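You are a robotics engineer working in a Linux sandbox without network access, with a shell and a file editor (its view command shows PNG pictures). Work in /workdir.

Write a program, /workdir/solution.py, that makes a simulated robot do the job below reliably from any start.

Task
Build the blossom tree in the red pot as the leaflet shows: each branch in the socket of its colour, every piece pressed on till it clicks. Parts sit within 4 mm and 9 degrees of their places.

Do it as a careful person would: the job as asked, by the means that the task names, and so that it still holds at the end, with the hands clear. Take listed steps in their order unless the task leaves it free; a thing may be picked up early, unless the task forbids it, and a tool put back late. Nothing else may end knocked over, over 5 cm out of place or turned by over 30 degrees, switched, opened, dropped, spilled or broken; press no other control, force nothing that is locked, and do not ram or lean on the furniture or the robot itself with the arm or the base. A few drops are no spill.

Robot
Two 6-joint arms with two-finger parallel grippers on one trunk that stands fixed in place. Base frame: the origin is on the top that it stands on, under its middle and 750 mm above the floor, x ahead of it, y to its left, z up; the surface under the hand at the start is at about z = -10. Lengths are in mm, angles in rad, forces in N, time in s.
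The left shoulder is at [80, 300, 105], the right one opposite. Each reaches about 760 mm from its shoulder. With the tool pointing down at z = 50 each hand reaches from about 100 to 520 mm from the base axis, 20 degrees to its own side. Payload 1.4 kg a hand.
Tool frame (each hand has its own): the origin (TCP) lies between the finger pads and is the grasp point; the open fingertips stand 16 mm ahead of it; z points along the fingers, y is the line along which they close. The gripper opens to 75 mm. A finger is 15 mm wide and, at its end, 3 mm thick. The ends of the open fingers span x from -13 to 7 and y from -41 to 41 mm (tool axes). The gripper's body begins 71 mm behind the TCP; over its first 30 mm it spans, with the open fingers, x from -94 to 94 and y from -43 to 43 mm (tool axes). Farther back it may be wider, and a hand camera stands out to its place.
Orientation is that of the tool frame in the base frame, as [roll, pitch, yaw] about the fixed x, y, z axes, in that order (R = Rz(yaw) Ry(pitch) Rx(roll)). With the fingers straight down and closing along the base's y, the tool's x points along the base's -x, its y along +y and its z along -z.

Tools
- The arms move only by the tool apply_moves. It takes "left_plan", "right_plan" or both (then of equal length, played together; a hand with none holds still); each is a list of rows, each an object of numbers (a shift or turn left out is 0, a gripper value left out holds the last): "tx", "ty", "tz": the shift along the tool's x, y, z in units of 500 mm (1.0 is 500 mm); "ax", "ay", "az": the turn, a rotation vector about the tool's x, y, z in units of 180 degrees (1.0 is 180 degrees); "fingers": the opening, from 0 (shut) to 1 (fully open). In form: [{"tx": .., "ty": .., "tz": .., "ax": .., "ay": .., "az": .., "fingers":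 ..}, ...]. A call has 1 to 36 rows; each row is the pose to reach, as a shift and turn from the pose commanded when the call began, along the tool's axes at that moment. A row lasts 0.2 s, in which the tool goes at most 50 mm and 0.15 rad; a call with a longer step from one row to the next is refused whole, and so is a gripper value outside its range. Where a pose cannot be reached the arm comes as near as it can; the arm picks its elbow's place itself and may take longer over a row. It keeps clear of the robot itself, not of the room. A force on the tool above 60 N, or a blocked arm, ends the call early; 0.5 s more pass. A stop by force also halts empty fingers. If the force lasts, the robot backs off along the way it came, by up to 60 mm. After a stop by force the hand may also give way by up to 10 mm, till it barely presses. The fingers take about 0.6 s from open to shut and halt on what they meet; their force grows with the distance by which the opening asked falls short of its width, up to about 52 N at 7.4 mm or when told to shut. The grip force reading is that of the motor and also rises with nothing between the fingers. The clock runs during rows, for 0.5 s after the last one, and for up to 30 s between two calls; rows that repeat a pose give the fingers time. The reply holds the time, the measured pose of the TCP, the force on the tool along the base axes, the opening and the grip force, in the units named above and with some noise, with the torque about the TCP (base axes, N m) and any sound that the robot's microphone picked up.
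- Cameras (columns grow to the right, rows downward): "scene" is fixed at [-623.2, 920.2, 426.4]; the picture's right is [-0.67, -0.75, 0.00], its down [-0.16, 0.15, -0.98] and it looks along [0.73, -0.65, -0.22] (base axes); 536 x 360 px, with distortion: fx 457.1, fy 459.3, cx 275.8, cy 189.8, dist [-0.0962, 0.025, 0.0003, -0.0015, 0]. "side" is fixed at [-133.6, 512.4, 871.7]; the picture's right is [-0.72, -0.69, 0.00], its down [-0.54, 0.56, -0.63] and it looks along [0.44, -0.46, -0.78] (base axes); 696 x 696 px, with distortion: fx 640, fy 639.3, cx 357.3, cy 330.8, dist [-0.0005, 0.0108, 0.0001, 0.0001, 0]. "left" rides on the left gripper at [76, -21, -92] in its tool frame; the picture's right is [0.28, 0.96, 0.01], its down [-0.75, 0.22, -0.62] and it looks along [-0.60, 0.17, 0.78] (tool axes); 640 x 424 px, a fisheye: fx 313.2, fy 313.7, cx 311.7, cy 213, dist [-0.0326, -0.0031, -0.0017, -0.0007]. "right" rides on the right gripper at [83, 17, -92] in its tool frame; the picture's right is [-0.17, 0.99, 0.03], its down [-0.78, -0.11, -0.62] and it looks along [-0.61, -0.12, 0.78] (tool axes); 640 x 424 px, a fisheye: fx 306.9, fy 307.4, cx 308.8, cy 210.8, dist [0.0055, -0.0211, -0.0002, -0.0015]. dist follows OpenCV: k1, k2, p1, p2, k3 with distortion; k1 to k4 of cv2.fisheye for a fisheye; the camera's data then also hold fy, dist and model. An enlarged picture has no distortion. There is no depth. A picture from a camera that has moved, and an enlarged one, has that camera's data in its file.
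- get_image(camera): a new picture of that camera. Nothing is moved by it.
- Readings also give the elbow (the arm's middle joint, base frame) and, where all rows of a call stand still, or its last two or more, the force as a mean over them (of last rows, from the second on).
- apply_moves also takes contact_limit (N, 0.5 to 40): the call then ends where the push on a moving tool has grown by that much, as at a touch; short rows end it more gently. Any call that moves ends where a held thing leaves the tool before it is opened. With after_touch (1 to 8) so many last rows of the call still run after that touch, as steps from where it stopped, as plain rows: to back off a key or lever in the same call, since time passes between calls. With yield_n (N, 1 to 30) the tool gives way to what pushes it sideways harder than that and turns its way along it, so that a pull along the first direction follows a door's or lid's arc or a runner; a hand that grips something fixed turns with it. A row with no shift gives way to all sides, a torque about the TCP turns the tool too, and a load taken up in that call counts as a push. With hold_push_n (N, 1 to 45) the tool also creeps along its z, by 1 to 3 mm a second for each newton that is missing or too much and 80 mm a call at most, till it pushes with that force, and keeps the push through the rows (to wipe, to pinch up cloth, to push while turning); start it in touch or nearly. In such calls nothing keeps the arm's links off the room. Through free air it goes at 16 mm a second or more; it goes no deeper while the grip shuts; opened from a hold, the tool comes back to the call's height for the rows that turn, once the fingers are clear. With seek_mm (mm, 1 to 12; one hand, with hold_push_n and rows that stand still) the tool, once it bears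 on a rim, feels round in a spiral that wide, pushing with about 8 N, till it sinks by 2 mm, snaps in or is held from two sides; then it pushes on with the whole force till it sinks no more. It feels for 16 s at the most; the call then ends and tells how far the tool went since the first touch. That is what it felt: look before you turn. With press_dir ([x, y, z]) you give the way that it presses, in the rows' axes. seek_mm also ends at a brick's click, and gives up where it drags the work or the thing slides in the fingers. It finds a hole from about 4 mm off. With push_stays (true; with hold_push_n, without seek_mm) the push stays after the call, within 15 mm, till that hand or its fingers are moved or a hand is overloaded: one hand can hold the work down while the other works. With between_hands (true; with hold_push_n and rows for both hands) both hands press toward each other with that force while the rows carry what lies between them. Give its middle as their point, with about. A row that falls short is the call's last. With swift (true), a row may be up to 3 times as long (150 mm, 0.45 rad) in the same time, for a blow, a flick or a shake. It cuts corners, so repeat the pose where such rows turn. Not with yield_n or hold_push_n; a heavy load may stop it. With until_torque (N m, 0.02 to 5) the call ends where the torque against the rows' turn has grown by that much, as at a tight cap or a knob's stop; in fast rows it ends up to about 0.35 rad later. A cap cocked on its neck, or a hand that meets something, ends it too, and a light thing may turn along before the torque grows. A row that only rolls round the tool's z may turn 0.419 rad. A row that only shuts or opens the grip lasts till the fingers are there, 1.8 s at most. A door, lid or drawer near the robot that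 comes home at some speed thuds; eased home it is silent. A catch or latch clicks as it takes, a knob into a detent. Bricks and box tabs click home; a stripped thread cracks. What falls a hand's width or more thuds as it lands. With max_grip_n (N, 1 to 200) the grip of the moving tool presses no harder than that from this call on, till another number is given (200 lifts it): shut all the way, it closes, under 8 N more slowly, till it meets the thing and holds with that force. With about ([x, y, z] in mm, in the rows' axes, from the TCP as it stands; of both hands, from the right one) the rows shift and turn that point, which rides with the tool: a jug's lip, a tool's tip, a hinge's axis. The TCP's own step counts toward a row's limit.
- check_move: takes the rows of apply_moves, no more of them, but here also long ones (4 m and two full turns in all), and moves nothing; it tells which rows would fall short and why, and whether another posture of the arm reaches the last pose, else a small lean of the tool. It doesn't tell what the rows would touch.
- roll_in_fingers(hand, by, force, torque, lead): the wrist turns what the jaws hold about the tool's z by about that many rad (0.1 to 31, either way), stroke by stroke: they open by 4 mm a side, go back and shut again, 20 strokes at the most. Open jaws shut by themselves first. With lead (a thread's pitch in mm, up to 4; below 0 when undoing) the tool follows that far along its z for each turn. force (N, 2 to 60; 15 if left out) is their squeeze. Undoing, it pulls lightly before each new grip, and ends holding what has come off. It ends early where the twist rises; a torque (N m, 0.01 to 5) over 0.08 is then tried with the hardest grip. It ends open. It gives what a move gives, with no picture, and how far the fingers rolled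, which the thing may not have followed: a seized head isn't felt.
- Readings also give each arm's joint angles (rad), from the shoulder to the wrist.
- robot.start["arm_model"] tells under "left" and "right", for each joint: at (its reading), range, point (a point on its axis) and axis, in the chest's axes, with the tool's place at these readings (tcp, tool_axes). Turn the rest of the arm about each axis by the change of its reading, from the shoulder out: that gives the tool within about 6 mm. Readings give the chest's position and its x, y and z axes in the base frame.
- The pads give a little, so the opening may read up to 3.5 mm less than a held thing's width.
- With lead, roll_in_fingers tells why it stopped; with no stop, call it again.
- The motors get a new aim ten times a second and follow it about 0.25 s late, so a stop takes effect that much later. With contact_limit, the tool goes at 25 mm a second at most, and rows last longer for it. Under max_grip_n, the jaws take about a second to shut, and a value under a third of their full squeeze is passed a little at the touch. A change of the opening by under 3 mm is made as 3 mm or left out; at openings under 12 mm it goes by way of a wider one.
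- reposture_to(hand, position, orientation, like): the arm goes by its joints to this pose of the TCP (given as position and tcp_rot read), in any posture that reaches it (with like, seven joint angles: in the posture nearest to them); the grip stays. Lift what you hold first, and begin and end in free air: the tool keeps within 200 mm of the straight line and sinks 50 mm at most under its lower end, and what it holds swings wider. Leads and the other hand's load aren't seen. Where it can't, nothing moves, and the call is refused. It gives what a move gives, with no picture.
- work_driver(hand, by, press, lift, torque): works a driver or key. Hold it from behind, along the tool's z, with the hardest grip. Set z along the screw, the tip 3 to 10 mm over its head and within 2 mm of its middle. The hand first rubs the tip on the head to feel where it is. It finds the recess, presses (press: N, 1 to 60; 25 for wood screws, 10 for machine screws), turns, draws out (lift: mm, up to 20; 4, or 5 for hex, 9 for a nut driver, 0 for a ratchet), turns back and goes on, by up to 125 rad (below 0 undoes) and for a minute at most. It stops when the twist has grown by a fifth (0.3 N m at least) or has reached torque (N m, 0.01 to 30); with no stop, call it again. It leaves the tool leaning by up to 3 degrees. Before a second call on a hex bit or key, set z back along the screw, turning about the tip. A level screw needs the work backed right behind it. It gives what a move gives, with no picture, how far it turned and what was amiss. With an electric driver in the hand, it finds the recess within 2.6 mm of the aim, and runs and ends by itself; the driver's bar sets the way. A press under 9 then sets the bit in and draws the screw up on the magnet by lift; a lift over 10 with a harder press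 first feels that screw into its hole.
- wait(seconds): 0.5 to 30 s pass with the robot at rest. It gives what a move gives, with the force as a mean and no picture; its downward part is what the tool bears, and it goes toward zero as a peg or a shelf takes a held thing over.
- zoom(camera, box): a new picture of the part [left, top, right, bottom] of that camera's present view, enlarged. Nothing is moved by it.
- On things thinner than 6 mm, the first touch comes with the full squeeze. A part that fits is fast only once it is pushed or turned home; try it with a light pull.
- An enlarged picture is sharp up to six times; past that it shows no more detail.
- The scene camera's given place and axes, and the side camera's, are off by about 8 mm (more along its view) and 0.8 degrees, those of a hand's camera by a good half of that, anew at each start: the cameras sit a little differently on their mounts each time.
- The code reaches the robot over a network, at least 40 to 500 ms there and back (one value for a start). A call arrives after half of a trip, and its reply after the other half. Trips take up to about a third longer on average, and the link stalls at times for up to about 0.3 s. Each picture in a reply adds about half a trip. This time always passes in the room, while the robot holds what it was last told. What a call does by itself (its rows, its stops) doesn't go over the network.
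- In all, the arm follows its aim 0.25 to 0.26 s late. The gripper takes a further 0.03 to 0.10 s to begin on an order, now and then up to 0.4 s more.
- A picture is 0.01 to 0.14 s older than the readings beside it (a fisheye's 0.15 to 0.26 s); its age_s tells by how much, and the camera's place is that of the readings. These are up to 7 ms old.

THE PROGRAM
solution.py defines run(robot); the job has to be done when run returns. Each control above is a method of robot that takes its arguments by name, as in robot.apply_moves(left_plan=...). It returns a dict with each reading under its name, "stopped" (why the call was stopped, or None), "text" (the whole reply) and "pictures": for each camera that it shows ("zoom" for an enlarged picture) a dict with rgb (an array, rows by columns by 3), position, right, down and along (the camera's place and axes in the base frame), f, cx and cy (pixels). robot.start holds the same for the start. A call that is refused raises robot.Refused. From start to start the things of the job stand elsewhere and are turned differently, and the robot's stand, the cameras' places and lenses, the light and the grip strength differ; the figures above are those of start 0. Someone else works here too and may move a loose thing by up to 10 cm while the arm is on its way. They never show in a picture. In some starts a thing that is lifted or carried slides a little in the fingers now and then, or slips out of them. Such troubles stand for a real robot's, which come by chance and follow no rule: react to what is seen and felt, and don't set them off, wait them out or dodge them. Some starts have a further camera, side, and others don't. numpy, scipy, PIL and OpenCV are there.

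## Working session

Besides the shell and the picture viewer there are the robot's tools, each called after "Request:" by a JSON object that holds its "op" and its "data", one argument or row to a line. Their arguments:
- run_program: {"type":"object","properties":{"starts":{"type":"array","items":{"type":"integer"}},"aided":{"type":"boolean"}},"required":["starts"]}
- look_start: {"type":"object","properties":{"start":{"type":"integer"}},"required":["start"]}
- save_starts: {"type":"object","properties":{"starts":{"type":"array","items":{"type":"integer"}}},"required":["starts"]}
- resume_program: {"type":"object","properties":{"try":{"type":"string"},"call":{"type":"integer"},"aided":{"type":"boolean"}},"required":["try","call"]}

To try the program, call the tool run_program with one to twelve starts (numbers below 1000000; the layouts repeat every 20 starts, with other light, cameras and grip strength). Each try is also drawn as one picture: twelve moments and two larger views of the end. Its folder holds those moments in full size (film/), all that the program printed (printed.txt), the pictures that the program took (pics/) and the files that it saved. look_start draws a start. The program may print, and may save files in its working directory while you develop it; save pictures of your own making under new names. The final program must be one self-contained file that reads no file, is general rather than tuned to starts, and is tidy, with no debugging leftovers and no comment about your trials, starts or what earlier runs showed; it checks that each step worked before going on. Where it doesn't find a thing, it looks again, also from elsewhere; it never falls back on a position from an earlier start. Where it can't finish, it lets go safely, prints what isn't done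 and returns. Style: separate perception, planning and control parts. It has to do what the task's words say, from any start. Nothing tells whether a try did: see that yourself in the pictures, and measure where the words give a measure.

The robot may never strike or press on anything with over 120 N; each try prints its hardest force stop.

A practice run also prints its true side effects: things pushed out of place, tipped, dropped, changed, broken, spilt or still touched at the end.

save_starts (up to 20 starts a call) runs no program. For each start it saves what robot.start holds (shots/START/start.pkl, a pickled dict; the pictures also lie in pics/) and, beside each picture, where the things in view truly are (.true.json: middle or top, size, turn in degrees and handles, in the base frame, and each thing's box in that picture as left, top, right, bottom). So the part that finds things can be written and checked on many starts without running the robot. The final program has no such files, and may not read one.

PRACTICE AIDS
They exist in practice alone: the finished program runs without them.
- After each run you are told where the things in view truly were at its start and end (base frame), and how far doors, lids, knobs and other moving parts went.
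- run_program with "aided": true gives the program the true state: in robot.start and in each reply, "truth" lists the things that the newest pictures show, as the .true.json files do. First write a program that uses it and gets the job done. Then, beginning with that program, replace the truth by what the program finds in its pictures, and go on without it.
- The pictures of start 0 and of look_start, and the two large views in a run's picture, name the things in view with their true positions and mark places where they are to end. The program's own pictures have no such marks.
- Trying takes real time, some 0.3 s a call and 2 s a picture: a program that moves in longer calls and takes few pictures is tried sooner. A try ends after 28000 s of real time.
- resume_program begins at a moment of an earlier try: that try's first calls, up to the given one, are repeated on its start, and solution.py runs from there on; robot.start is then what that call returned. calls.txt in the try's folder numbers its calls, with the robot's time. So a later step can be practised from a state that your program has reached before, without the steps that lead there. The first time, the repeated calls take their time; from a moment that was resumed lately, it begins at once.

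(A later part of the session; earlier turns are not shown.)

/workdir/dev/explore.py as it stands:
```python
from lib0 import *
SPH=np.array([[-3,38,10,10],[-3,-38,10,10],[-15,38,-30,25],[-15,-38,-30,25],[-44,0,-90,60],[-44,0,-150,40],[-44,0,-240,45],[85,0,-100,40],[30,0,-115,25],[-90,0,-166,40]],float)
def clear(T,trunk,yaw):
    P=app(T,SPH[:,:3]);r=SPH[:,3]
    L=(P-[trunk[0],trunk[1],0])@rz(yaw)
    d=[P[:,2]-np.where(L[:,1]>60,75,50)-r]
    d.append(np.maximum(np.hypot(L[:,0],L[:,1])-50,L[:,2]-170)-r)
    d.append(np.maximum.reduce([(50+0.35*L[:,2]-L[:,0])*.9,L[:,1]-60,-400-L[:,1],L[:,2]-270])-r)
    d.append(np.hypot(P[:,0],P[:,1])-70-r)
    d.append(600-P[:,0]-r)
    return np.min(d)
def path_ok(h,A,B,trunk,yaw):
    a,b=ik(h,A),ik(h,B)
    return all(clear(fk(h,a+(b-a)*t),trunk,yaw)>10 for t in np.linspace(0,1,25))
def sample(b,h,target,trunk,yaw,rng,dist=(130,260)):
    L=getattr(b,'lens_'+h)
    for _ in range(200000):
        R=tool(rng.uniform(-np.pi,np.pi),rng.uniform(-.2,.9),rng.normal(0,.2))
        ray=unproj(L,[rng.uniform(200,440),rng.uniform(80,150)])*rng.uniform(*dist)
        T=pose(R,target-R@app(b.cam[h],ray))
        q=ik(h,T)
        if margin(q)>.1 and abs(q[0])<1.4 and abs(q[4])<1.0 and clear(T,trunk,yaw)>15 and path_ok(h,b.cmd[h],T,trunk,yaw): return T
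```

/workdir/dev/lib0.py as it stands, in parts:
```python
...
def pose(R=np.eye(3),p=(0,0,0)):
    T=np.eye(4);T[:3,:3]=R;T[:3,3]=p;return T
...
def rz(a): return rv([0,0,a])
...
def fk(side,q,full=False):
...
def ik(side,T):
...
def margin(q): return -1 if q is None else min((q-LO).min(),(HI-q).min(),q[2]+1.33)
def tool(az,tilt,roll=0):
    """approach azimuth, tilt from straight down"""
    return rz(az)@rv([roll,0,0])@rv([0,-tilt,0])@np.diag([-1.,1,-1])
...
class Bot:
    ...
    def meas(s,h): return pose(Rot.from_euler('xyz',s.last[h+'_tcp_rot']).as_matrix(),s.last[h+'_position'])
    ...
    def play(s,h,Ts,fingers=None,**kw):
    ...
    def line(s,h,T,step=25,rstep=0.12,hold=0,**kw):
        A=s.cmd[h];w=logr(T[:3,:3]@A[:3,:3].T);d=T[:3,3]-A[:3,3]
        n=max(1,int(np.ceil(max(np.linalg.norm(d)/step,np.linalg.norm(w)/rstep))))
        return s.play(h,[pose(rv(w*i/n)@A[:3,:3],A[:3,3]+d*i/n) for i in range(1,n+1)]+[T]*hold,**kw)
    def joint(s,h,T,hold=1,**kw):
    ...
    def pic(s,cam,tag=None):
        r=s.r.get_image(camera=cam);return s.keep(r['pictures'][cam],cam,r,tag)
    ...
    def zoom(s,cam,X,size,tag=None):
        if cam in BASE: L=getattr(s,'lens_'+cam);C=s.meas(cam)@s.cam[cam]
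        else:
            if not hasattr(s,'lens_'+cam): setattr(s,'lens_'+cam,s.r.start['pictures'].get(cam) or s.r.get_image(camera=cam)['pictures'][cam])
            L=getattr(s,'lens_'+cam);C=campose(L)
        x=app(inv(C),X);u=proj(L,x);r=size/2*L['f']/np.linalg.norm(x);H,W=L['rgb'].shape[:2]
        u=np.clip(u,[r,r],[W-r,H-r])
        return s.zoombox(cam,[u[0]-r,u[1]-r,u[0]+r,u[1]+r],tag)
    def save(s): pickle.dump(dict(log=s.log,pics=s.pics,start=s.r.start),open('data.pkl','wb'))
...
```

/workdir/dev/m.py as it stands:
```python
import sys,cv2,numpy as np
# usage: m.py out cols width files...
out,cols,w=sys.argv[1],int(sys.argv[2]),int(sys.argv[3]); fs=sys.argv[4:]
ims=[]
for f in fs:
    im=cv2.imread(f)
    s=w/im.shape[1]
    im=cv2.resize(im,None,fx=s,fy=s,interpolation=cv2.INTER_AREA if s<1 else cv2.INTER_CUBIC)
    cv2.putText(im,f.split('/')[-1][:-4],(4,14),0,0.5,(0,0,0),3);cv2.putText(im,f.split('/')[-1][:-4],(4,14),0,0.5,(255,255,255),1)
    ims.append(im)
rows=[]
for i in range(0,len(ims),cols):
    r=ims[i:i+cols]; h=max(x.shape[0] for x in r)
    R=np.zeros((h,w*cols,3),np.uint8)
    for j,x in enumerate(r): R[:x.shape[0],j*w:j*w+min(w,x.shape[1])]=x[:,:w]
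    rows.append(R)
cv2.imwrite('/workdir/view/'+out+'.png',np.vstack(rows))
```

```bash
cd /workdir; ls view; P=runs/004_start0/pics; python3 dev/m.py a 4 400 $P/003_zoom.png $P/028_zoom.png $P/078_zoom.png $P/081_zoom.png $P/095_zoom.png $P/408_zoom.png $P/411_zoom.png $P/414_zoom.png $P/417_zoom.png $P/420_zoom.png $P/423_zoom.png $P/426_zoom.png; ls $P | grep zoom.png | tail -16
```

```text
a.png
leaf.png
side_0.png
side_12.png
side_16.png
side_4.png
side_8.png
106_zoom.png
408_zoom.png
411_zoom.png
414_zoom.png
417_zoom.png
420_zoom.png
423_zoom.png
427_zoom.png
430_zoom.png
433_zoom.png
436_zoom.png
439_zoom.png
442_zoom.png
445_zoom.png
448_zoom.png
451_zoom.png[ WARN:0@0.127] global loadsave.cpp:275 findDecoder imread_('runs/004_start0/pics/426_zoom.png'): can't open/read file: check file path/integrity
Traceback (most recent call last):
  File "/workdir/dev/m.py", line 7, in <module>
    s=w/im.shape[1]
        ^^^^^^^^
AttributeError: 'NoneType' object has no attribute 'shape'
```

View /workdir/view/a.png

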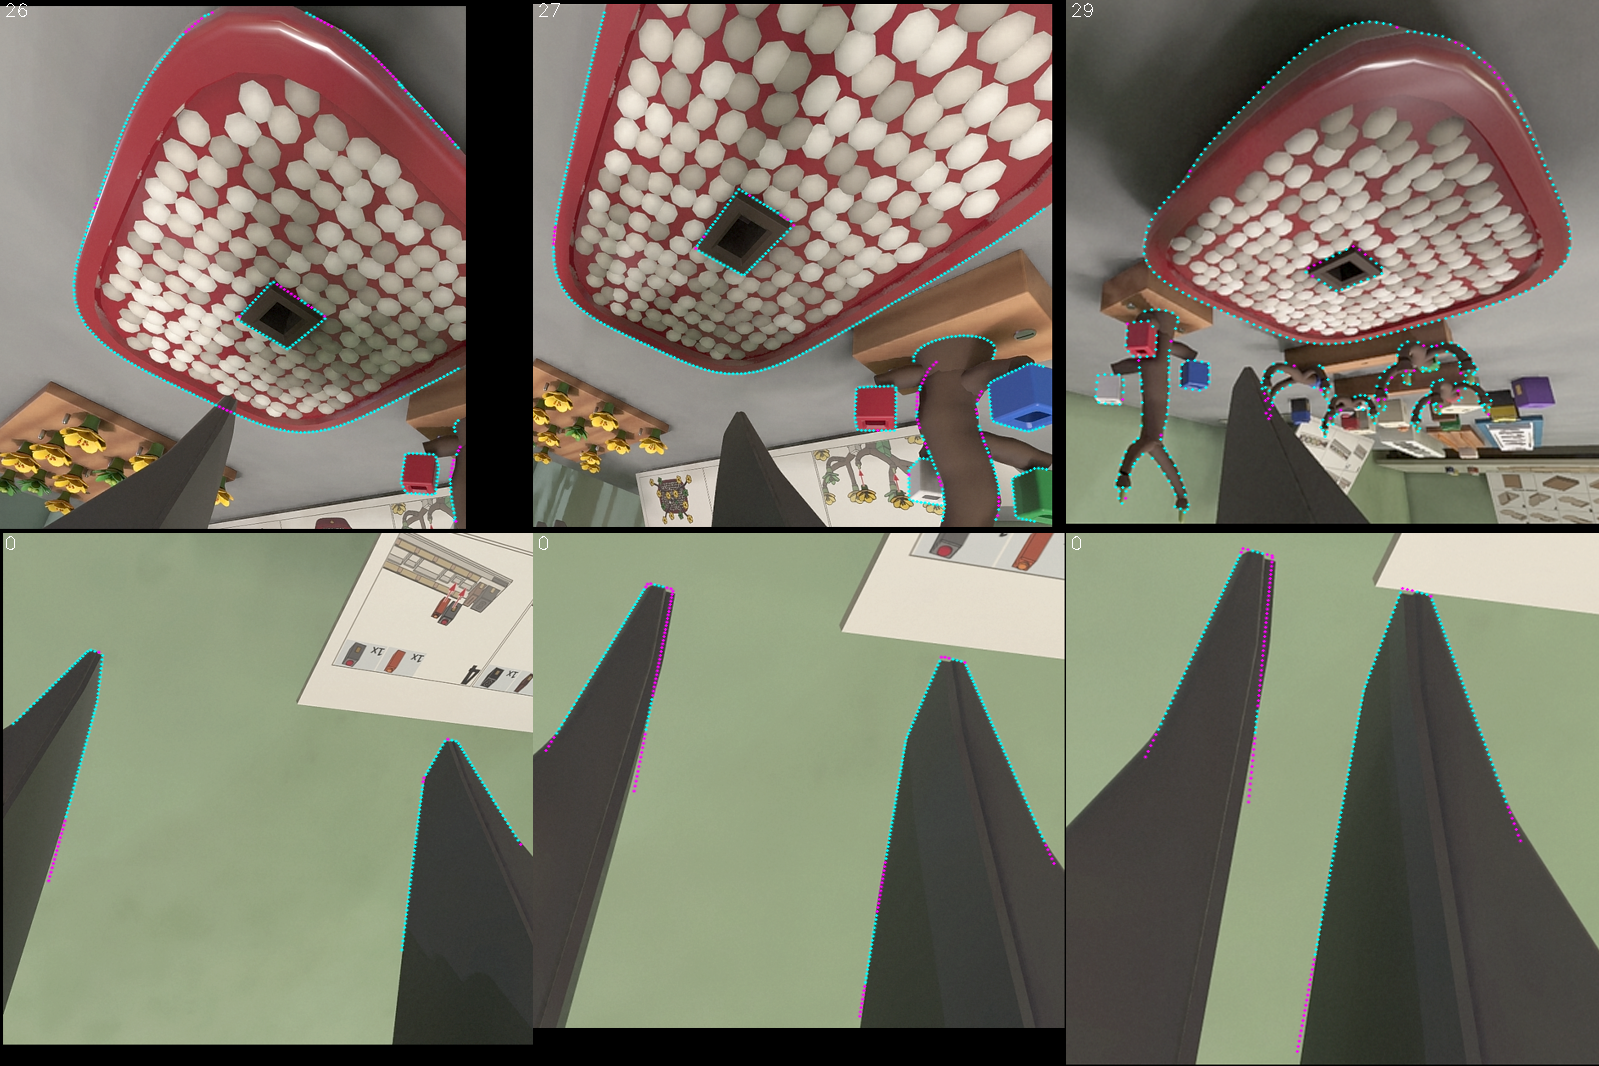

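```bash
cd /workdir; P=runs/004_start0/pics; python3 dev/m.py a 4 400 $P/003_zoom.png $P/028_zoom.png $P/078_zoom.png $P/081_zoom.png $P/427_zoom.png $P/408_zoom.png $P/411_zoom.png $P/414_zoom.png $P/417_zoom.png $P/420_zoom.png $P/423_zoom.png $P/439_zoom.png; cat shots/0/pics/*side.true.json | head -c 1500; ls shots/0 shots/0/pics
```

```text
{"time_s": 0.0, "things": [{"name": "tree trunk", "centre": [414.0, 143.0, 73.0], "size": [76.0, 59.0, 159.0], "yaw": -88.0, "tilt": 0, "foot_top_z": [-6.0, 153.0], "box": [252, 320, 271, 333]}, {"name": "red banded branch", "centre": [276.0, 419.0, 30.0], "size": [106.0, 63.0, 68.0], "yaw": -60.0, "tilt": 1, "foot_top_z": [-5.0, 65.0], "box": [161, 476, 225, 552]}, {"name": "blue banded branch", "centre": [373.0, 289.0, 30.0], "size": [102.0, 60.0, 68.0], "yaw": 67.0, "tilt": 1, "foot_top_z": [-5.0, 65.0], "box": [196, 390, 245, 444]}, {"name": "white banded branch", "centre": [369.0, 429.0, 30.0], "size": [74.0, 83.0, 68.0], "yaw": -136.0, "tilt": 1, "foot_top_z": [-5.0, 65.0], "box": [120, 442, 177, 508]}, {"name": "green banded branch", "centre": [280.0, 294.0, 30.0], "size": [73.0, 76.0, 68.0], "yaw": 140.0, "tilt": 1, "foot_top_z": [-5.0, 65.0], "box": [237, 429, 283, 483]}, {"name": "yellow blossom", "centre": [305.0, -120.0, 11.0], "size": [30.0, 29.0, 23.0], "yaw": -82.0, "tilt": 0, "foot_top_z": [0.0, 22.0], "box": [422, 290, 439, 306]}, {"name": "yellow blossom", "centre": [405.0, -253.0, 11.0], "size": [30.0, 29.0, 23.0], "yaw": -94.0, "tilt": 0, "foot_top_z": [0.0, 22.0], "box": [425, 228, 441, 242]}, {"name": "yellow blossom", "centre": [298.0, -240.0, 11.0], "size": [30.0, 29.0, 23.0], "yaw": -99.0, "tilt": 0, "foot_top_z": [0.0, 22.0], "box": [465, 258, 482, 273]}, {"name": "yellow blossom", "centre": [371.0, -357.0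, 11.0], "size": [30.0, 29.0, 23.0], "yaw": -shots/0:
pics
start.pkl

shots/0/pics:
000_left.json
000_left.png
000_left.true.json
000_right.json
000_right.png
000_right.true.json
000_scene.json
000_scene.png
000_scene.true.json
000_side.json
000_side.png
000_side.true.json
```

View /workdir/view/a.png

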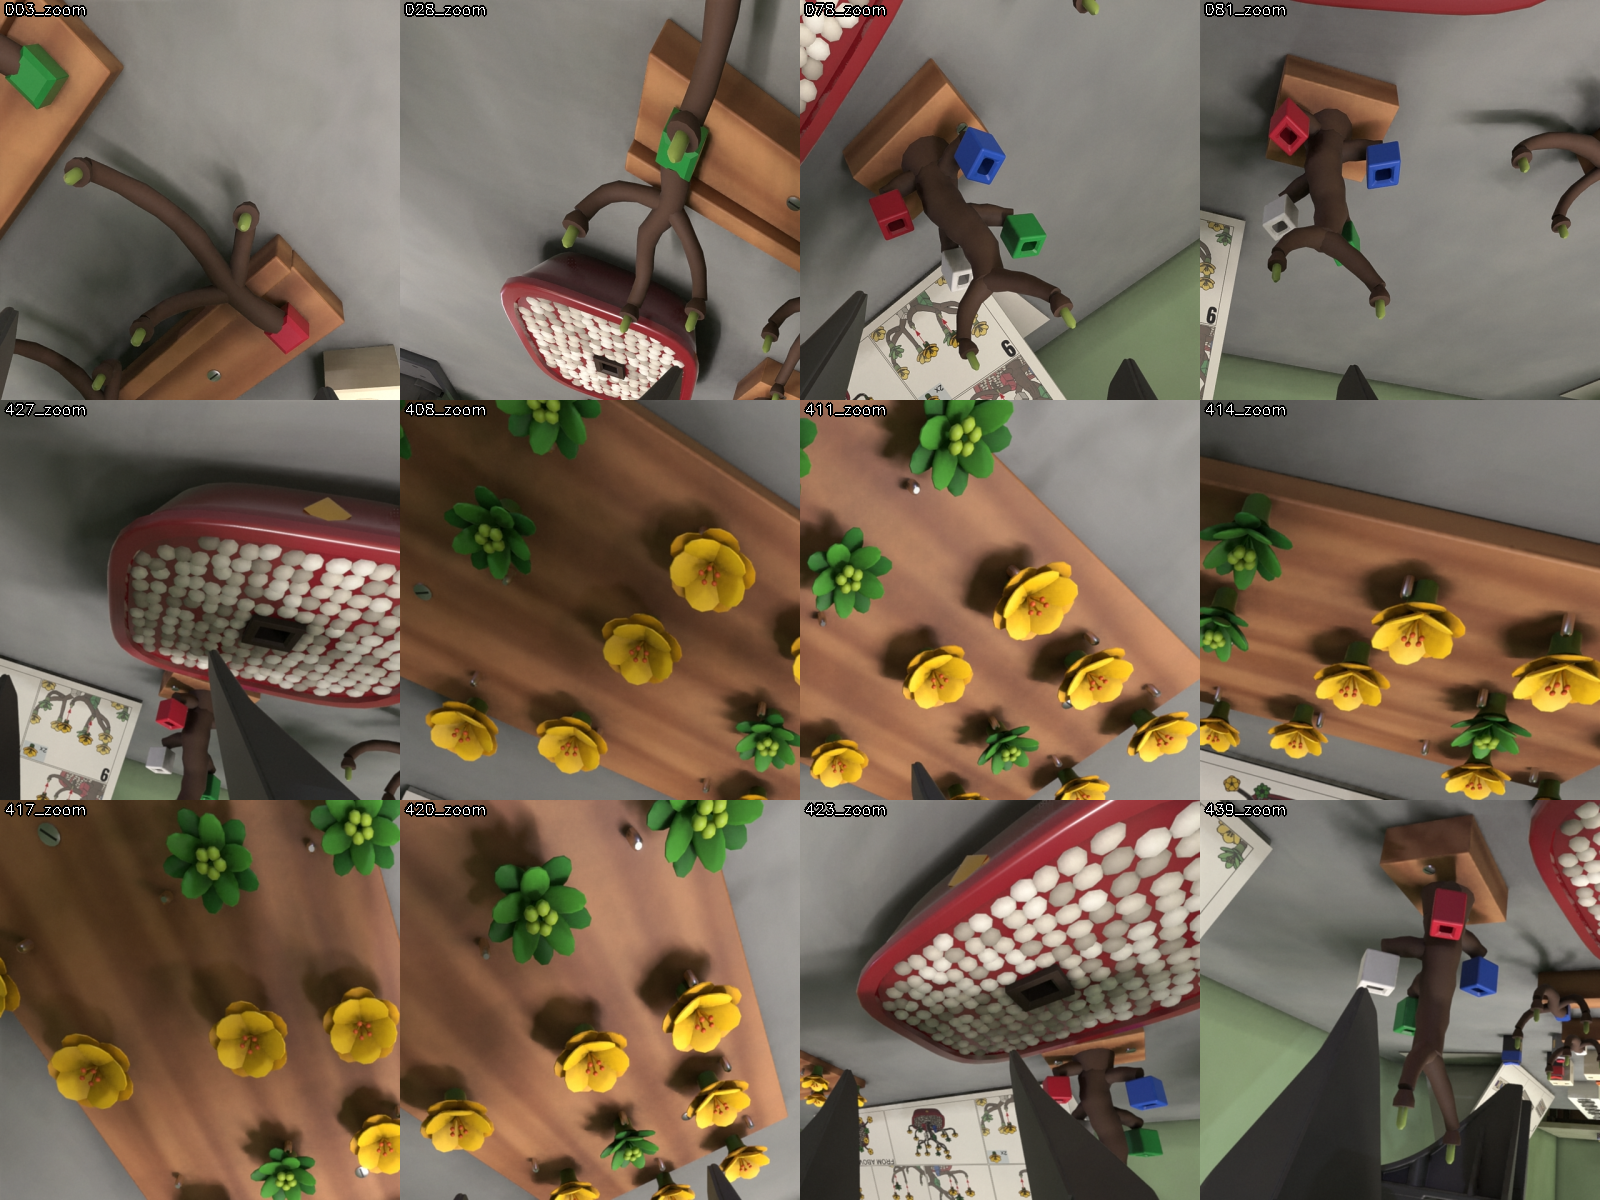

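View /workdir/view/leaf.png

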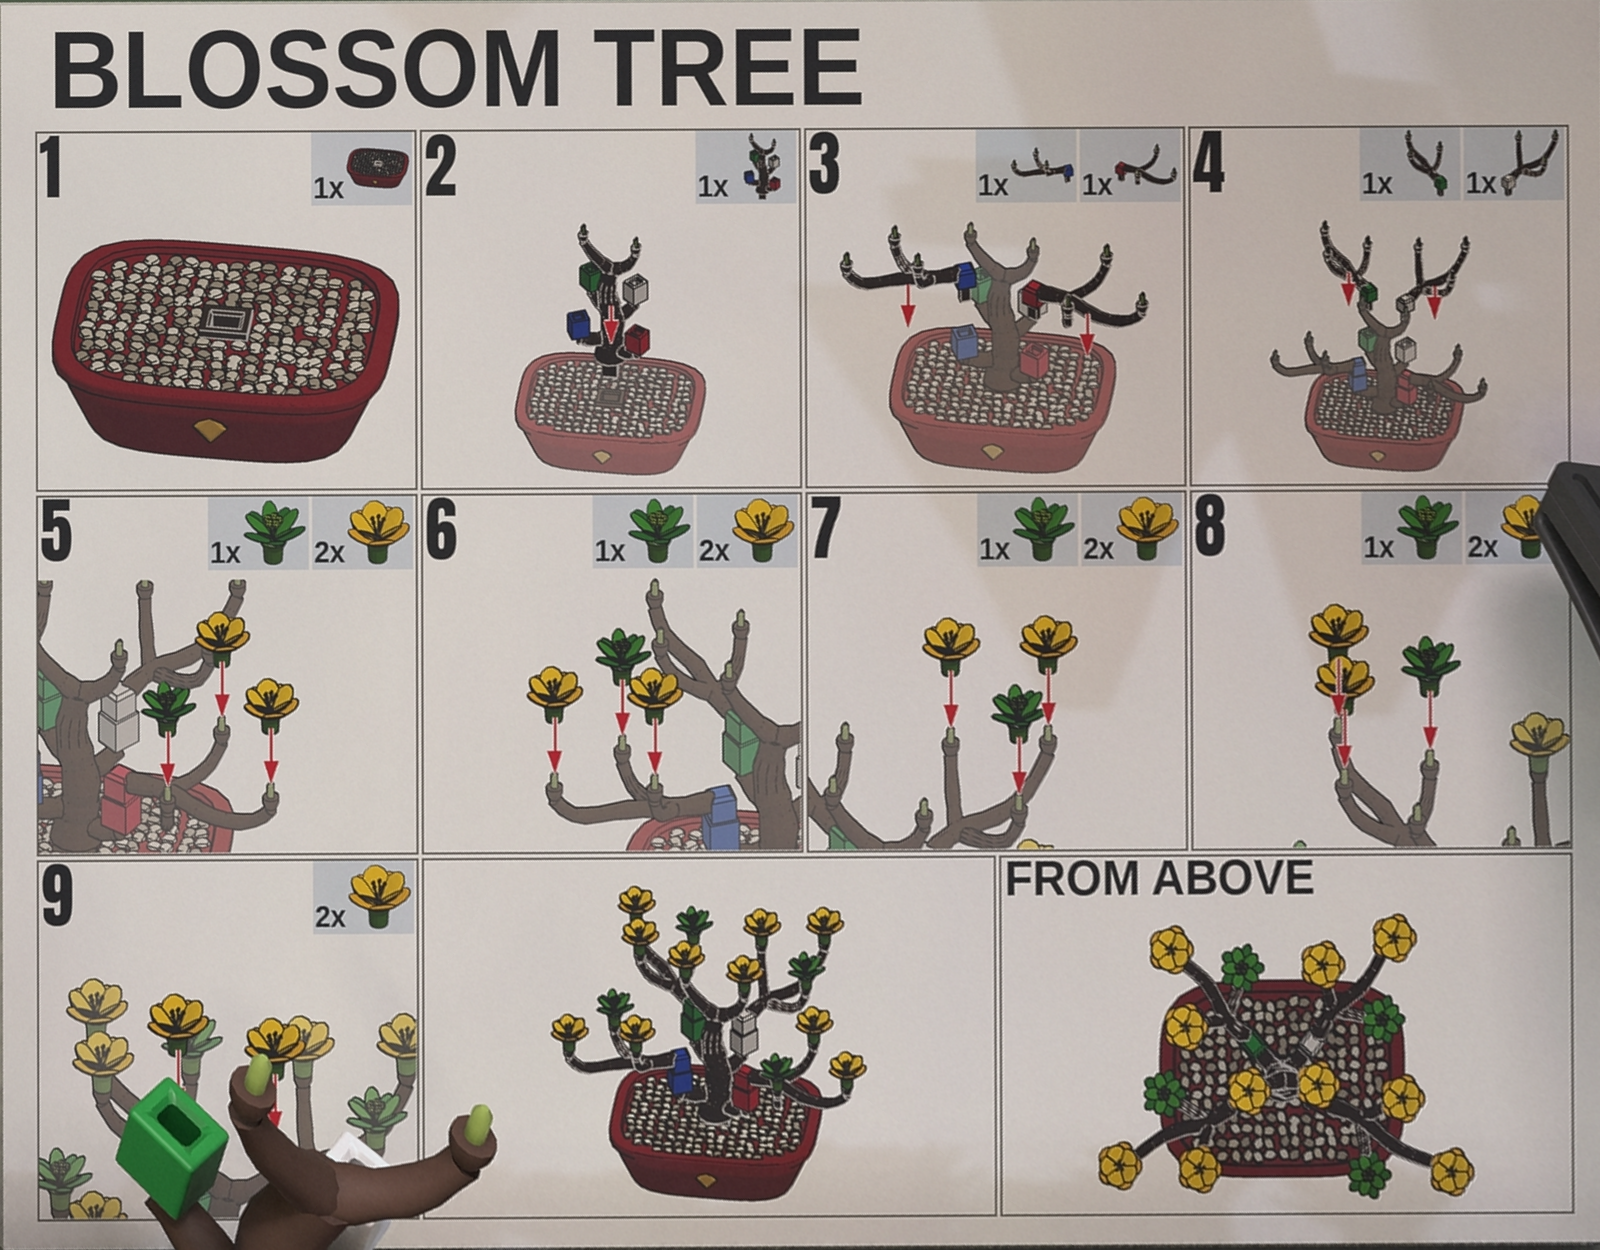

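```bash
cd /workdir; cat > solution.py <<'E'
import sys; sys.path.insert(0,'/workdir/dev')
from explore import *
def run(robot):
    b=Bot(robot);d=np.radians;h='right';o=[]
    def rec(tag):
        M=b.meas(h);q=ik(h,M);J=fk(h,q,True)[1].copy();J[:3]/=1000;L=b.last
        W=np.r_[L.get(h+'_mean force',L[h+'_contact_force']),L[h+'_torque']]
        o.append(f'{tag} p{M[:3,3]} dq{np.degrees(ik(h,b.cmd[h])-q)} F{W} tau{J.T@W} {L["stopped"]}')
    R=tool(d(-60),d(30));p=np.array([210,-560,60.])
    b.joint(h,pose(R,p+[0,0,60]));b.line(h,pose(R,p),fingers=0,hold=3);rec('up');b.pic(h)
    for z in (20,10,5,0,-3,-6,-9,-12,-15,-18,-12,-6,0,6,20):
        b.line(h,pose(R,[*p[:2],z]),step=4,hold=3);rec(z)
        if b.last[h+'_contact_force'][2]>45: break
    b.line(h,pose(R,[*p[:2],15]),step=4,hold=3);rec(15)
    for F in (10,30):
        b.play(h,[b.cmd[h]]*15,hold_push_n=F,press_dir=list(R.T@[0,0,-1.]));rec(f'push{F}');o.append(b.last['text'][:900])
        b.play(h,[b.cmd[h]]*3);rec('after')
    b.line(h,pose(R,[*p[:2],60]),step=10,hold=3);rec(60)
    open('o.txt','w').write('\n'.join(o))
E
```

```text
(no output)
```

Request:
{"op": "run_program", "data": {
  "starts": [0],
  "aided": true
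}}

```text
start 0: the program ran to its end; ended at 48 s after 24 calls; force stops 0; side effects: none; picture: runs/008_start0/film.png
truly, at the start (base frame, mm): tree trunk middle [414.0, 143.0, 73.0], turned -88.0 degrees; red banded branch middle [276.0, 419.0, 30.0], turned -60.0 degrees; blue banded branch middle [373.0, 289.0, 30.0], turned 67.0 degrees; white banded branch middle [369.0, 429.0, 30.0], turned -136.0 degrees; green banded branch middle [280.0, 294.0, 30.0], turned 140.0 degrees; yellow blossom middle [305.0, -120.0, 11.0], turned -82.0 degrees; yellow blossom middle [405.0, -253.0, 11.0], turned -94.0 degrees; yellow blossom middle [298.0, -240.0, 11.0], turned -99.0 degrees; yellow blossom middle [371.0, -357.0, 11.0], turned -71.0 degrees; green leaf sprig middle [280.0, -304.0, 11.0], turned -97.0 degrees; yellow blossom middle [414.0, -118.0, 11.0], turned -102.0 degrees; yellow blossom middle [305.0, -185.0, 11.0], turned -88.0 degrees; green leaf sprig middle [330.0, -307.0, 11.0], turned -79.0 degrees; yellow blossom middle [342.0, -247.0, 11.0], turned -94.0 degrees; yellow blossom middle [426.0, -294.0, 11.0], turned -78.0 degrees; green leaf sprig middle [352.0, -183.0, 11.0], turned -91.0 degrees
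truly, at the end (base frame, mm): tree trunk middle [414.0, 143.0, 73.0], turned -88.0 degrees; red banded branch middle [276.0, 419.0, 30.0], turned -60.0 degrees; blue banded branch middle [373.0, 289.0, 30.0], turned 67.0 degrees; white banded branch middle [369.0, 429.0, 30.0], turned -136.0 degrees; green banded branch middle [280.0, 294.0, 30.0], turned 140.0 degrees; yellow blossom middle [305.0, -120.0, 11.0], turned -82.0 degrees; yellow blossom middle [405.0, -253.0, 11.0], turned -94.0 degrees; yellow blossom middle [298.0, -240.0, 11.0], turned -99.0 degrees; yellow blossom middle [371.0, -357.0, 11.0], turned -71.0 degrees; green leaf sprig middle [280.0, -304.0, 11.0], turned -97.0 degrees; yellow blossom middle [414.0, -118.0, 11.0], turned -102.0 degrees; yellow blossom middle [305.0, -185.0, 11.0], turned -88.0 degrees; green leaf sprig middle [330.0, -307.0, 11.0], turned -79.0 degrees; yellow blossom middle [342.0, -247.0, 11.0], turned -94.0 degrees; yellow blossom middle [426.0, -294.0, 11.0], turned -78.0 degrees; green leaf sprig middle [352.0, -183.0, 11.0], turned -91.0 degrees
```

```bash
cd /workdir; cat runs/008*/o.txt
```

```text
up p[ 210.5 -560.    62.6] dq[-0.17  0.38  0.2  -0.27  0.22 -0.22] F[-0.48 -0.12  1.42  0.03  0.03  0.04] tau[-0.1  -0.35 -0.38 -0.05 -0.07 -0.06] None
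20 p[ 210.2 -560.4   22.5] dq[-0.02  0.34  0.26 -0.41  0.12 -0.24] F[-0.81  0.04  1.49  0.01  0.01  0.02] tau[-0.18 -0.37 -0.29 -0.01 -0.11 -0.05] None
10 p[ 210.1 -560.6   12. ] dq[ 0.02  0.28  0.2  -0.28  0.09 -0.2 ] F[-0.39 -0.5   1.54  0.01 -0.02  0.03] tau[-0.15 -0.46 -0.55 -0.18 -0.06 -0.04] None
5 p[ 209.8 -560.5    7.2] dq[ 0.07  0.33  0.23 -0.42  0.07 -0.16] F[-0.27 -0.39  0.94 -0.01  0.    0.03] tau[-0.1  -0.29 -0.36 -0.13 -0.06 -0.05] None
0 p[ 210.2 -560.8    2. ] dq[ 0.02  0.25  0.23 -0.29  0.09 -0.2 ] F[-0.38 -0.53  0.79  0.01  0.   -0.01] tau[-0.19 -0.24 -0.32 -0.12 -0.1  -0.01] None
-3 p[ 209.8 -560.3   -1.2] dq[ 0.04  0.33  0.13 -0.32  0.08 -0.18] F[-0.54 -0.22  1.43  0.02  0.01  0.02] tau[-0.15 -0.37 -0.37 -0.08 -0.09 -0.04] None
-6 p[ 210.1 -560.4   -4.7] dq[-0.    0.24  0.05 -0.1   0.11 -0.22] F[-0.6  -0.26  1.93  0.02  0.01  0.02] tau[-0.18 -0.51 -0.51 -0.12 -0.1  -0.05] None
-9 p[ 210.2 -560.2   -7.1] dq[-0.05  0.33  0.16 -0.35  0.13 -0.26] F[-0.48 -0.38  1.36  0.03  0.02 -0.01] tau[-0.19 -0.36 -0.39 -0.1  -0.11 -0.02] None
-12 p[ 210.  -560.5   -9.6] dq[ 0.01  0.5   0.07 -0.26  0.12 -0.16] F[-0.46 -0.2   1.35  0.05  0.    0.02] tau[-0.13 -0.33 -0.32 -0.06 -0.05 -0.03] None
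-15 p[ 209.9 -559.8  -12.9] dq[-0.06  0.49  0.06 -0.41  0.16 -0.22] F[-0.6  -0.26  0.89  0.04 -0.01  0.  ] tau[-0.19 -0.21 -0.19 -0.03 -0.08 -0.01] None
-18 p[ 210.3 -560.8  -16.8] dq[-0.03  0.14  0.12 -0.07  0.14 -0.19] F[-0.15 -0.2   1.73  0.02  0.04  0.01] tau[-0.06 -0.46 -0.49 -0.13 -0.05 -0.03] None
-12 p[ 208.4 -558.   -15.3] dq[ 0.01 -0.24 -0.55  0.41  0.18 -0.26] F[ 0.05 -0.35 -1.89 -0.01 -0.05  0.01] tau[-0.03  0.45  0.37  0.04  0.02  0.  ] None
-6 p[ 209.2 -558.8   -8.3] dq[-0.05 -0.26 -0.27  0.2   0.21 -0.32] F[-0.08 -0.69 -1.75  0.01 -0.03  0.  ] tau[-0.12  0.42  0.28  0.01 -0.04 -0.  ] None
0 p[ 208.8 -558.3   -2.7] dq[-0.03 -0.16 -0.46  0.3   0.2  -0.3 ] F[ 0.07 -0.04 -1.81 -0.02 -0.04 -0.01] tau[0.   0.46 0.46 0.09 0.02 0.02] None
6 p[ 209.3 -558.5    3.5] dq[-0.11 -0.21 -0.36  0.24  0.24 -0.36] F[ 0.08 -0.11 -1.95 -0.04 -0.02  0.03] tau[ 0.03  0.48  0.48  0.08  0.02 -0.03] None
20 p[ 209.3 -558.7   17.1] dq[-0.09 -0.26 -0.4   0.34  0.23 -0.34] F[ 0.39  0.09 -1.95 -0.02 -0.02  0.01] tau[0.12 0.51 0.52 0.1  0.08 0.01] None
15 p[ 210.6 -560.8   17.1] dq[-0.1   0.27  0.19 -0.15  0.24 -0.36] F[ 0.01 -0.83  1.54  0.05  0.02  0.  ] tau[-0.12 -0.44 -0.67 -0.24 -0.06 -0.01] None
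push10 p[ 210.2 -561.   -44.8] dq[  0.02 -10.15  -7.14  17.48   0.12  -0.15] F[-0.4  -0.14  3.4   0.97  0.43  0.01] tau[-0.12  0.11  0.22  0.79  0.03  0.03] None
time: 38.5
left_position: [398.9, 296.6, 113.4]
left_tcp_rot: [-3.14, -0.008, 3.142]
left_contact_force: [-0.9, -0.6, 0.9]
left_mean force: [0.08, -0.26, 0.08]
left_torque: [0.05, -0.01, -0.02]
left_opening: 75.0
left_gripper_force: 0.0
left_joint angles: [0.007, 0.442, 0.0, 1.332, 1.377, 1.569, 0.009]
left_elbow: [192.9, 299.1, 343.9]
right_position: [210.2, -561.0, -44.8]
right_tcp_rot: [-3.141, 0.527, 2.091]
right_contact_force: [-0.5, 0.7, 7.7]
right_mean force: [-0.4, -0.14, 3.4]
right_torque: [0.97, 0.43, 0.01]
right_opening: 0.0
right_gripper_force: 37.4
right_joint angles: [-1.047, 0.093, 0.0, 2.527, -0.005, 1.573, 0.003]
right_elbow: [82.0, -338.9, 368.2]
right joints allow a turn about the tool's z of: [2.094, -2.094]
chest position: [-0.0, 0.0, 105.1]
chest axes: [[1.0, 0.0, 0.0], [0.0, 1.0, -0.0001], [0.0, 0.0001, 1.0]]
after p[ 210.2 -560.9  -44.7] dq[  0.01 -10.11  -7.15  17.45   0.13  -0.16] F[-0.12 -0.96  5.18  0.91  0.42  0.05] tau[-0.13 -0.57 -0.65  0.39  0.01 -0.03] None
push30 p[ 209.5 -560.2  -48.8] dq[  0.1  -11.46  -6.3   16.58   0.02  -0.08] F[-1.18 -0.46 29.1   3.81  1.85  0.11] tau[-0.27 -3.9  -2.95  2.02  0.1  -0.01] None
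time: 43.7
left_position: [398.9, 296.6, 113.4]
left_tcp_rot: [-3.14, -0.008, 3.142]
left_contact_force: [-0.5, -0.6, 0.2]
left_mean force: [-0.18, -0.2, -0.07]
left_torque: [0.02, 0.02, -0.02]
left_opening: 75.0
left_gripper_force: 0.0
left_joint angles: [0.007, 0.442, 0.0, 1.332, 1.377, 1.569, 0.009]
left_elbow: [192.9, 299.1, 343.9]
right_position: [209.5, -560.2, -48.8]
right_tcp_rot: [-3.142, 0.503, 2.091]
right_contact_force: [-0.9, -1.3, 30.7]
right_mean force: [-1.18, -0.46, 29.1]
right_torque: [3.81, 1.85, 0.11]
right_opening: 0.0
right_gripper_force: 38.1
right_joint angles: [-1.049, 0.117, 0.0, 2.513, 0.009, 1.573, 0.002]
right_elbow: [85.0, -344.1, 367.0]
right joints allow a turn about the tool's z of: [2.094, -2.094]
chest position: [-0.0, 0.0, 105.1]
chest axes: [[1.0, 0.0, 0.0002], [0.0, 1.0, -0.0005], [-0.0002, 0.0005, 1.0]]
after p[ 209.5 -560.2  -48.8] dq[  0.1  -11.46  -6.3   16.58   0.02  -0.08] F[-1.2  -0.69 31.63  3.81  1.86  0.1 ] tau[-0.32 -4.63 -3.66  1.79  0.07 -0.01] None
60 p[ 208.9 -558.1  -26.2] dq[ -0.08 -10.64 -12.66  22.92   0.22  -0.33] F[ 0.07  0.11 -1.89 -0.04  0.   -0.02] tau[ 0.01  0.5   0.5   0.13 -0.01  0.01] None
```

```bash
cd /workdir; cat > solution.py <<'E'
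import sys; sys.path.insert(0,'/workdir/dev')
from explore import *
def run(robot):
    b=Bot(robot);d=np.radians;h='right';o=[]
    def rec(tag):
        M=b.meas(h);q=ik(h,M);J=fk(h,q,True)[1].copy();J[:3]/=1000;L=b.last
        W=np.r_[L.get(h+'_mean force',L[h+'_contact_force']),L[h+'_torque']]
        o.append(f'{tag} p{M[:3,3]} dq{np.degrees(ik(h,b.cmd[h])-q)} F{W} tau{J.T@W} {L["stopped"]}')
    R=tool(d(53),d(30));p=np.array([270,-20,60.])
    b.joint(h,pose(R,p+[0,0,60]));b.line(h,pose(R,p),fingers=0,hold=3);rec('up');b.pic(h)
    for z in (20,10,5,0,-3,-6,-9,-12,-15,-18,-21,-24,-18,-12,-6,0,6,20):
        b.line(h,pose(R,[*p[:2],z]),step=4,hold=3);rec(z)
        if b.last[h+'_contact_force'][2]>45: break
    R=tool(d(53),d(15),d(25))
    b.line(h,pose(R,[*p[:2],20]),step=4,hold=3);rec(15)
    for z in (10,5,0,-3,-6,-9,-12,-15,-18,20):
        b.line(h,pose(R,[*p[:2],z]),step=4,hold=3);rec(z)
    b.play(h,[b.cmd[h]]*25,hold_push_n=30,press_dir=list(R.T@[0,0,-1.]));rec(f'push')
    b.line(h,pose(R,[*p[:2],90]),step=10,hold=3);rec(60)
    open('o.txt','w').write('\n'.join(o))
E
```

```text
(no output)
```

Request:
{"op": "run_program", "data": {
  "starts": [0],
  "aided": true
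}}

```text
start 0: the program ran to its end; ended at 67 s after 34 calls; force stops 0; side effects: none; picture: runs/009_start0/film.png
truly, at the start (base frame, mm): tree trunk middle [414.0, 143.0, 73.0], turned -88.0 degrees; red banded branch middle [276.0, 419.0, 30.0], turned -60.0 degrees; blue banded branch middle [373.0, 289.0, 30.0], turned 67.0 degrees; white banded branch middle [369.0, 429.0, 30.0], turned -136.0 degrees; green banded branch middle [280.0, 294.0, 30.0], turned 140.0 degrees; yellow blossom middle [305.0, -120.0, 11.0], turned -82.0 degrees; yellow blossom middle [405.0, -253.0, 11.0], turned -94.0 degrees; yellow blossom middle [298.0, -240.0, 11.0], turned -99.0 degrees; yellow blossom middle [371.0, -357.0, 11.0], turned -71.0 degrees; green leaf sprig middle [280.0, -304.0, 11.0], turned -97.0 degrees; yellow blossom middle [414.0, -118.0, 11.0], turned -102.0 degrees; yellow blossom middle [305.0, -185.0, 11.0], turned -88.0 degrees; green leaf sprig middle [330.0, -307.0, 11.0], turned -79.0 degrees; yellow blossom middle [342.0, -247.0, 11.0], turned -94.0 degrees; yellow blossom middle [426.0, -294.0, 11.0], turned -78.0 degrees; green leaf sprig middle [352.0, -183.0, 11.0], turned -91.0 degrees
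truly, at the end (base frame, mm): tree trunk middle [414.0, 143.0, 73.0], turned -88.0 degrees; red banded branch middle [276.0, 419.0, 30.0], turned -60.0 degrees; blue banded branch middle [373.0, 289.0, 30.0], turned 67.0 degrees; white banded branch middle [369.0, 429.0, 30.0], turned -136.0 degrees; green banded branch middle [280.0, 294.0, 30.0], turned 140.0 degrees; yellow blossom middle [305.0, -120.0, 11.0], turned -82.0 degrees; yellow blossom middle [405.0, -253.0, 11.0], turned -94.0 degrees; yellow blossom middle [298.0, -240.0, 11.0], turned -99.0 degrees; yellow blossom middle [371.0, -357.0, 11.0], turned -71.0 degrees; green leaf sprig middle [280.0, -304.0, 11.0], turned -97.0 degrees; yellow blossom middle [414.0, -118.0, 11.0], turned -102.0 degrees; yellow blossom middle [305.0, -185.0, 11.0], turned -88.0 degrees; green leaf sprig middle [330.0, -307.0, 11.0], turned -79.0 degrees; yellow blossom middle [342.0, -247.0, 11.0], turned -94.0 degrees; yellow blossom middle [426.0, -294.0, 11.0], turned -78.0 degrees; green leaf sprig middle [352.0, -183.0, 11.0], turned -91.0 degrees
```

```bash
cd /workdir; cat runs/009*/o.txt
```

```text
up p[271.8 -19.5  63.5] dq[ 0.25  0.16  0.56 -0.41 -0.09 -0.2 ] F[ 0.19  0.02  1.05 -0.01  0.04  0.02] tau[-0.03 -0.32 -0.35 -0.09  0.01 -0.01] None
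20 p[271.1 -19.5  23. ] dq[ 0.15  0.32  0.3  -0.31 -0.04 -0.29] F[ 0.19 -0.27  1.34 -0.05  0.06  0.02] tau[-0.09 -0.36 -0.3  -0.01 -0.03 -0.02] None
10 p[271.1 -19.3  12.2] dq[ 0.19  0.21  0.22 -0.12 -0.17 -0.25] F[ 0.46  0.61  1.23 -0.02  0.04  0.  ] tau[-0.   -0.44 -0.6  -0.24  0.02  0.01] None
5 p[271.1 -19.2  10.8] dq[ 0.18  0.64  0.68 -1.01 -0.17 -0.26] F[-0.77 -0.67  5.38 -0.01  0.   -0.02] tau[ 0.05 -1.68 -1.26 -0.21  0.02  0.02] None
0 p[271.3 -19.3  10.4] dq[ 0.22  1.22  1.24 -2.15 -0.19 -0.23] F[-1.56 -1.47 10.35 -0.03 -0.01 -0.01] tau[ 0.12 -3.21 -2.34 -0.36  0.04  0.01] None
-3 p[271.1 -19.2  10.3] dq[ 0.18  1.61  1.57 -2.87 -0.17 -0.26] F[-1.69 -2.27 12.1  -0.08  0.02  0.  ] tau[-0.   -3.66 -2.56 -0.28 -0.02 -0.01] None
-6 p[270.8 -19.2  10.1] dq[ 0.13  2.14  1.66 -3.31 -0.14 -0.3 ] F[-2.45 -3.44 14.41 -0.06  0.01  0.  ] tau[-0.04 -4.32 -2.78 -0.19 -0.04 -0.02] None
-9 p[270.9 -19.4   9.9] dq[ 0.17  2.62  1.82 -3.84 -0.16 -0.27] F[-3.49 -4.12 16.59 -0.11  0.02 -0.02] tau[ 0.09 -4.88 -2.98 -0.07  0.01  0.01] None
-12 p[270.8 -19.4   9.6] dq[ 0.12  3.16  1.84 -4.17 -0.08 -0.31] F[-4.36 -5.51 18.76 -0.11  0.02  0.  ] tau[ 0.06 -5.44 -3.05  0.11 -0.01 -0.02] None
-15 p[270.7 -19.3   9.4] dq[ 0.12  3.67  1.95 -4.62 -0.13 -0.31] F[-5.24 -6.36 20.73 -0.25  0.12 -0.07] tau[ 0.06 -5.8  -3.05  0.37 -0.01  0.05] None
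-18 p[270.8 -19.5   9.1] dq[ 0.14  4.16  2.07 -5.13 -0.08 -0.39] F[-6.51 -7.29 23.44 -0.22 -0.02 -0.04] tau[ 0.25 -6.66 -3.44  0.36 -0.   -0.  ] None
-21 p[270.8 -19.5   9. ] dq[ 0.14  4.67  2.24 -5.68 -0.08 -0.39] F[-6.85 -8.36 25.15 -0.19  0.02 -0.06] tau[ 0.1  -7.12 -3.58  0.44 -0.03  0.02] None
-24 p[270.4 -19.9   7.9] dq[ 0.13  5.1   2.27 -6.15 -0.07 -0.4 ] F[-7.95 -9.19 26.51 -0.19  0.03 -0.08] tau[ 0.21 -7.41 -3.48  0.63  0.03  0.06] None
-18 p[270.9 -19.8   9. ] dq[ 0.13  4.3   1.83 -4.84  0.04 -0.4 ] F[-6.96 -7.57 22.59 -0.33  0.09 -0.07] tau[ 0.28 -6.17 -2.86  0.68  0.02  0.04] None
-12 p[270.5 -19.5   9.4] dq[ 0.05  3.48  1.24 -3.44  0.02 -0.37] F[-5.72 -7.34 16.48 -0.23  0.14 -0.03] tau[ 0.03 -4.29 -1.4   0.95 -0.01  0.02] None
-6 p[270.8 -19.7   9.8] dq[ 0.12  2.69  0.63 -2.04 -0.01 -0.31] F[-4.65 -5.86 10.39 -0.15  0.04 -0.04] tau[ 0.03 -2.58 -0.33  0.94 -0.04  0.01] None
0 p[270.7 -19.6  10.1] dq[ 0.09  1.93 -0.02 -0.63 -0.   -0.33] F[-4.06 -4.6   6.1  -0.15  0.04 -0.02] tau[ 0.15 -1.29  0.48  1.01  0.02  0.01] None
6 p[271.2 -19.9  10.7] dq[ 0.21  1.05 -0.34  0.29 -0.06 -0.24] F[-2.96 -3.04  2.59  0.01 -0.07 -0.06] tau[ 0.13 -0.51  0.67  0.69  0.02  0.05] None
20 p[269.2 -22.2  16. ] dq[ 0.19 -0.31 -0.5   0.32 -0.12 -0.16] F[-0.1  -0.47 -1.91  0.04  0.01 -0.02] tau[-0.09  0.64  0.7   0.23 -0.02  0.02] None
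15 p[269.4 -20.4  20.7] dq[-0.2   0.49 -0.39  0.25  0.52 -0.41] F[-2.95 -1.71 -0.31 -0.02 -0.04 -0.04] tau[0.43 0.37 1.17 0.75 0.08 0.07] None
10 p[270.8 -19.2  12.1] dq[-0.19  0.35  0.15 -0.04  0.51 -0.4 ] F[-0.67  0.24  1.07 -0.04  0.   -0.04] tau[ 0.2  -0.29 -0.1   0.1   0.14  0.09] None
5 p[270.5 -19.2  11.5] dq[-0.22  0.84  0.58 -0.94  0.52 -0.44] F[ 0.46 -0.13  4.11 -0.07 -0.07  0.01] tau[-0.15 -1.36 -1.03 -0.07  0.12  0.03] None
0 p[270.2 -18.8  11.4] dq[ 0.04  1.26  0.98 -1.78 -0.31 -0.3 ] F[ 0.93 -0.44  6.81 -0.11 -0.01  0.  ] tau[-0.35 -2.18 -1.63 -0.04  0.25  0.1 ] None
-3 p[270.  -18.6  11.3] dq[ 0.04  1.54  1.29 -2.38 -0.42 -0.3 ] F[ 1.38 -1.27  8.49 -0.06 -0.04  0.06] tau[-0.6  -2.76 -1.99 -0.05  0.26  0.03] None
-6 p[269.8 -18.6  11.1] dq[ 0.27  1.85  1.38 -2.75 -0.99 -0.33] F[ 1.37 -1.44  9.75 -0.09 -0.05  0.06] tau[-0.63 -3.14 -2.22 -0.01  0.32  0.05] None
-9 p[269.9 -18.7  10.9] dq[ 0.42  2.15  1.57 -3.23 -1.25 -0.41] F[ 1.78 -2.25 11.47 -0.08 -0.02  0.06] tau[-0.91 -3.65 -2.52  0.05  0.36  0.07] None
-12 p[269.9 -18.5  10.6] dq[ 0.39  2.44  1.86 -3.8  -1.25 -0.44] F[ 1.73 -2.96 13.67 -0.11 -0.06  0.05] tau[-1.06 -4.33 -2.86  0.15  0.4   0.09] None
-15 p[269.9 -18.4  10.3] dq[ 0.43  2.7   2.14 -4.37 -1.37 -0.39] F[ 1.28 -3.88 14.56 -0.14 -0.01  0.07] tau[-1.1  -4.47 -2.68  0.42  0.44  0.11] None
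-18 p[270.  -18.5  10.1] dq[ 0.53  3.02  2.36 -4.92 -1.54 -0.4 ] F[ 1.56 -4.44 16.2  -0.15 -0.04  0.11] tau[-1.26 -5.   -3.01  0.43  0.46  0.08] None
20 p[268.7 -20.8  17.3] dq[ 0.19 -0.34 -0.37  0.26 -0.45 -0.36] F[-0.22 -0.37 -1.37  0.04  0.05 -0.02] tau[-0.04  0.49  0.46  0.1  -0.05  0.  ] None
push p[271.4 -19.4   6.9] dq[ 1.73 -1.26 -2.81  4.76 -3.64 -0.75] F[ 2.6  -6.9  23.22 -0.29  0.03  0.17] tau[-2.02 -7.03 -4.16  0.7   0.71  0.17] None
60 p[268.6 -21.3  20.1] dq[  0.24  -4.45 -10.8   14.7   -0.43  -0.37] F[ 0.26 -0.16 -1.43  0.02  0.05 -0.02] tau[-0.13  0.48  0.32  0.   -0.1  -0.  ] None
```

```bash
cd /workdir; cat > solution.py <<'E'
import sys; sys.path.insert(0,'/workdir/dev')
from explore import *
K=np.array([80,80,80,10,10,10.])
def run(robot):
    b=Bot(robot);d=np.radians;h='right';o=[]
    def rec(tag):
        M=b.meas(h);q=ik(h,M);J=fk(h,q,True)[1].copy();J[:3]/=1000;L=b.last
        W=np.r_[L.get(h+'_mean force',L[h+'_contact_force']),L[h+'_torque']]
        o.append(f'{tag} p{M[:3,3]} dq{np.degrees(ik(h,b.cmd[h])-q)} F{W} tau{J.T@W} {L["stopped"]}')
    for X in ([305,-120,11],[280,-304,11]):
        X=np.array(X,float);az0=np.arctan2(X[1]+300,X[0]-60)
        for da,tilt,up,back in [(0,-15,45,10),(0,10,35,10),(0,33,22,45),(50,25,30,25),(-50,25,30,25),(90,0,35,0),(-90,0,35,0)]:
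            az=az0+d(da);R=tool(az,d(tilt));T=pose(R,X+[0,0,up]-back*rz(az)[:,0])
            if margin(ik(h,T))<.03 or np.hypot(T[0,3]-60,T[1,3]+300)<190: continue
            U=T.copy();U[2,3]=65;b.joint(h,U,hold=0);b.line(h,T,hold=1);b.zoom(h,X,62,tag=tuple(X));b.line(h,U)
    p=np.array([270,-20,60.])
    for R in (tool(d(53),d(30)),tool(d(53),d(15),d(25))):
        b.joint(h,pose(R,p+[0,0,30]));b.line(h,pose(R,p),fingers=0,hold=3)
        b.line(h,pose(R,[*p[:2],8]),step=8,hold=3);rec('touch')
        q0=ik(h,b.meas(h));J=fk(h,q0,True)[1][:3]/1000;F0=0
        for F in (5,10,20,30,38,20,0):
            b.play(h,[fk(h,q0+J.T@[0,0,-f]/K) for f in list(np.linspace(F0,F,6)[1:])+[F]*2]);F0=F;rec(f'F{F}');o.append(str(np.degrees(ik(h,b.meas(h))-q0)))
        b.line(h,pose(R,[*p[:2],90]),step=15,hold=3);rec(60)
    open('o.txt','w').write('\n'.join(o));b.save()
E
```

```text
(no output)
```

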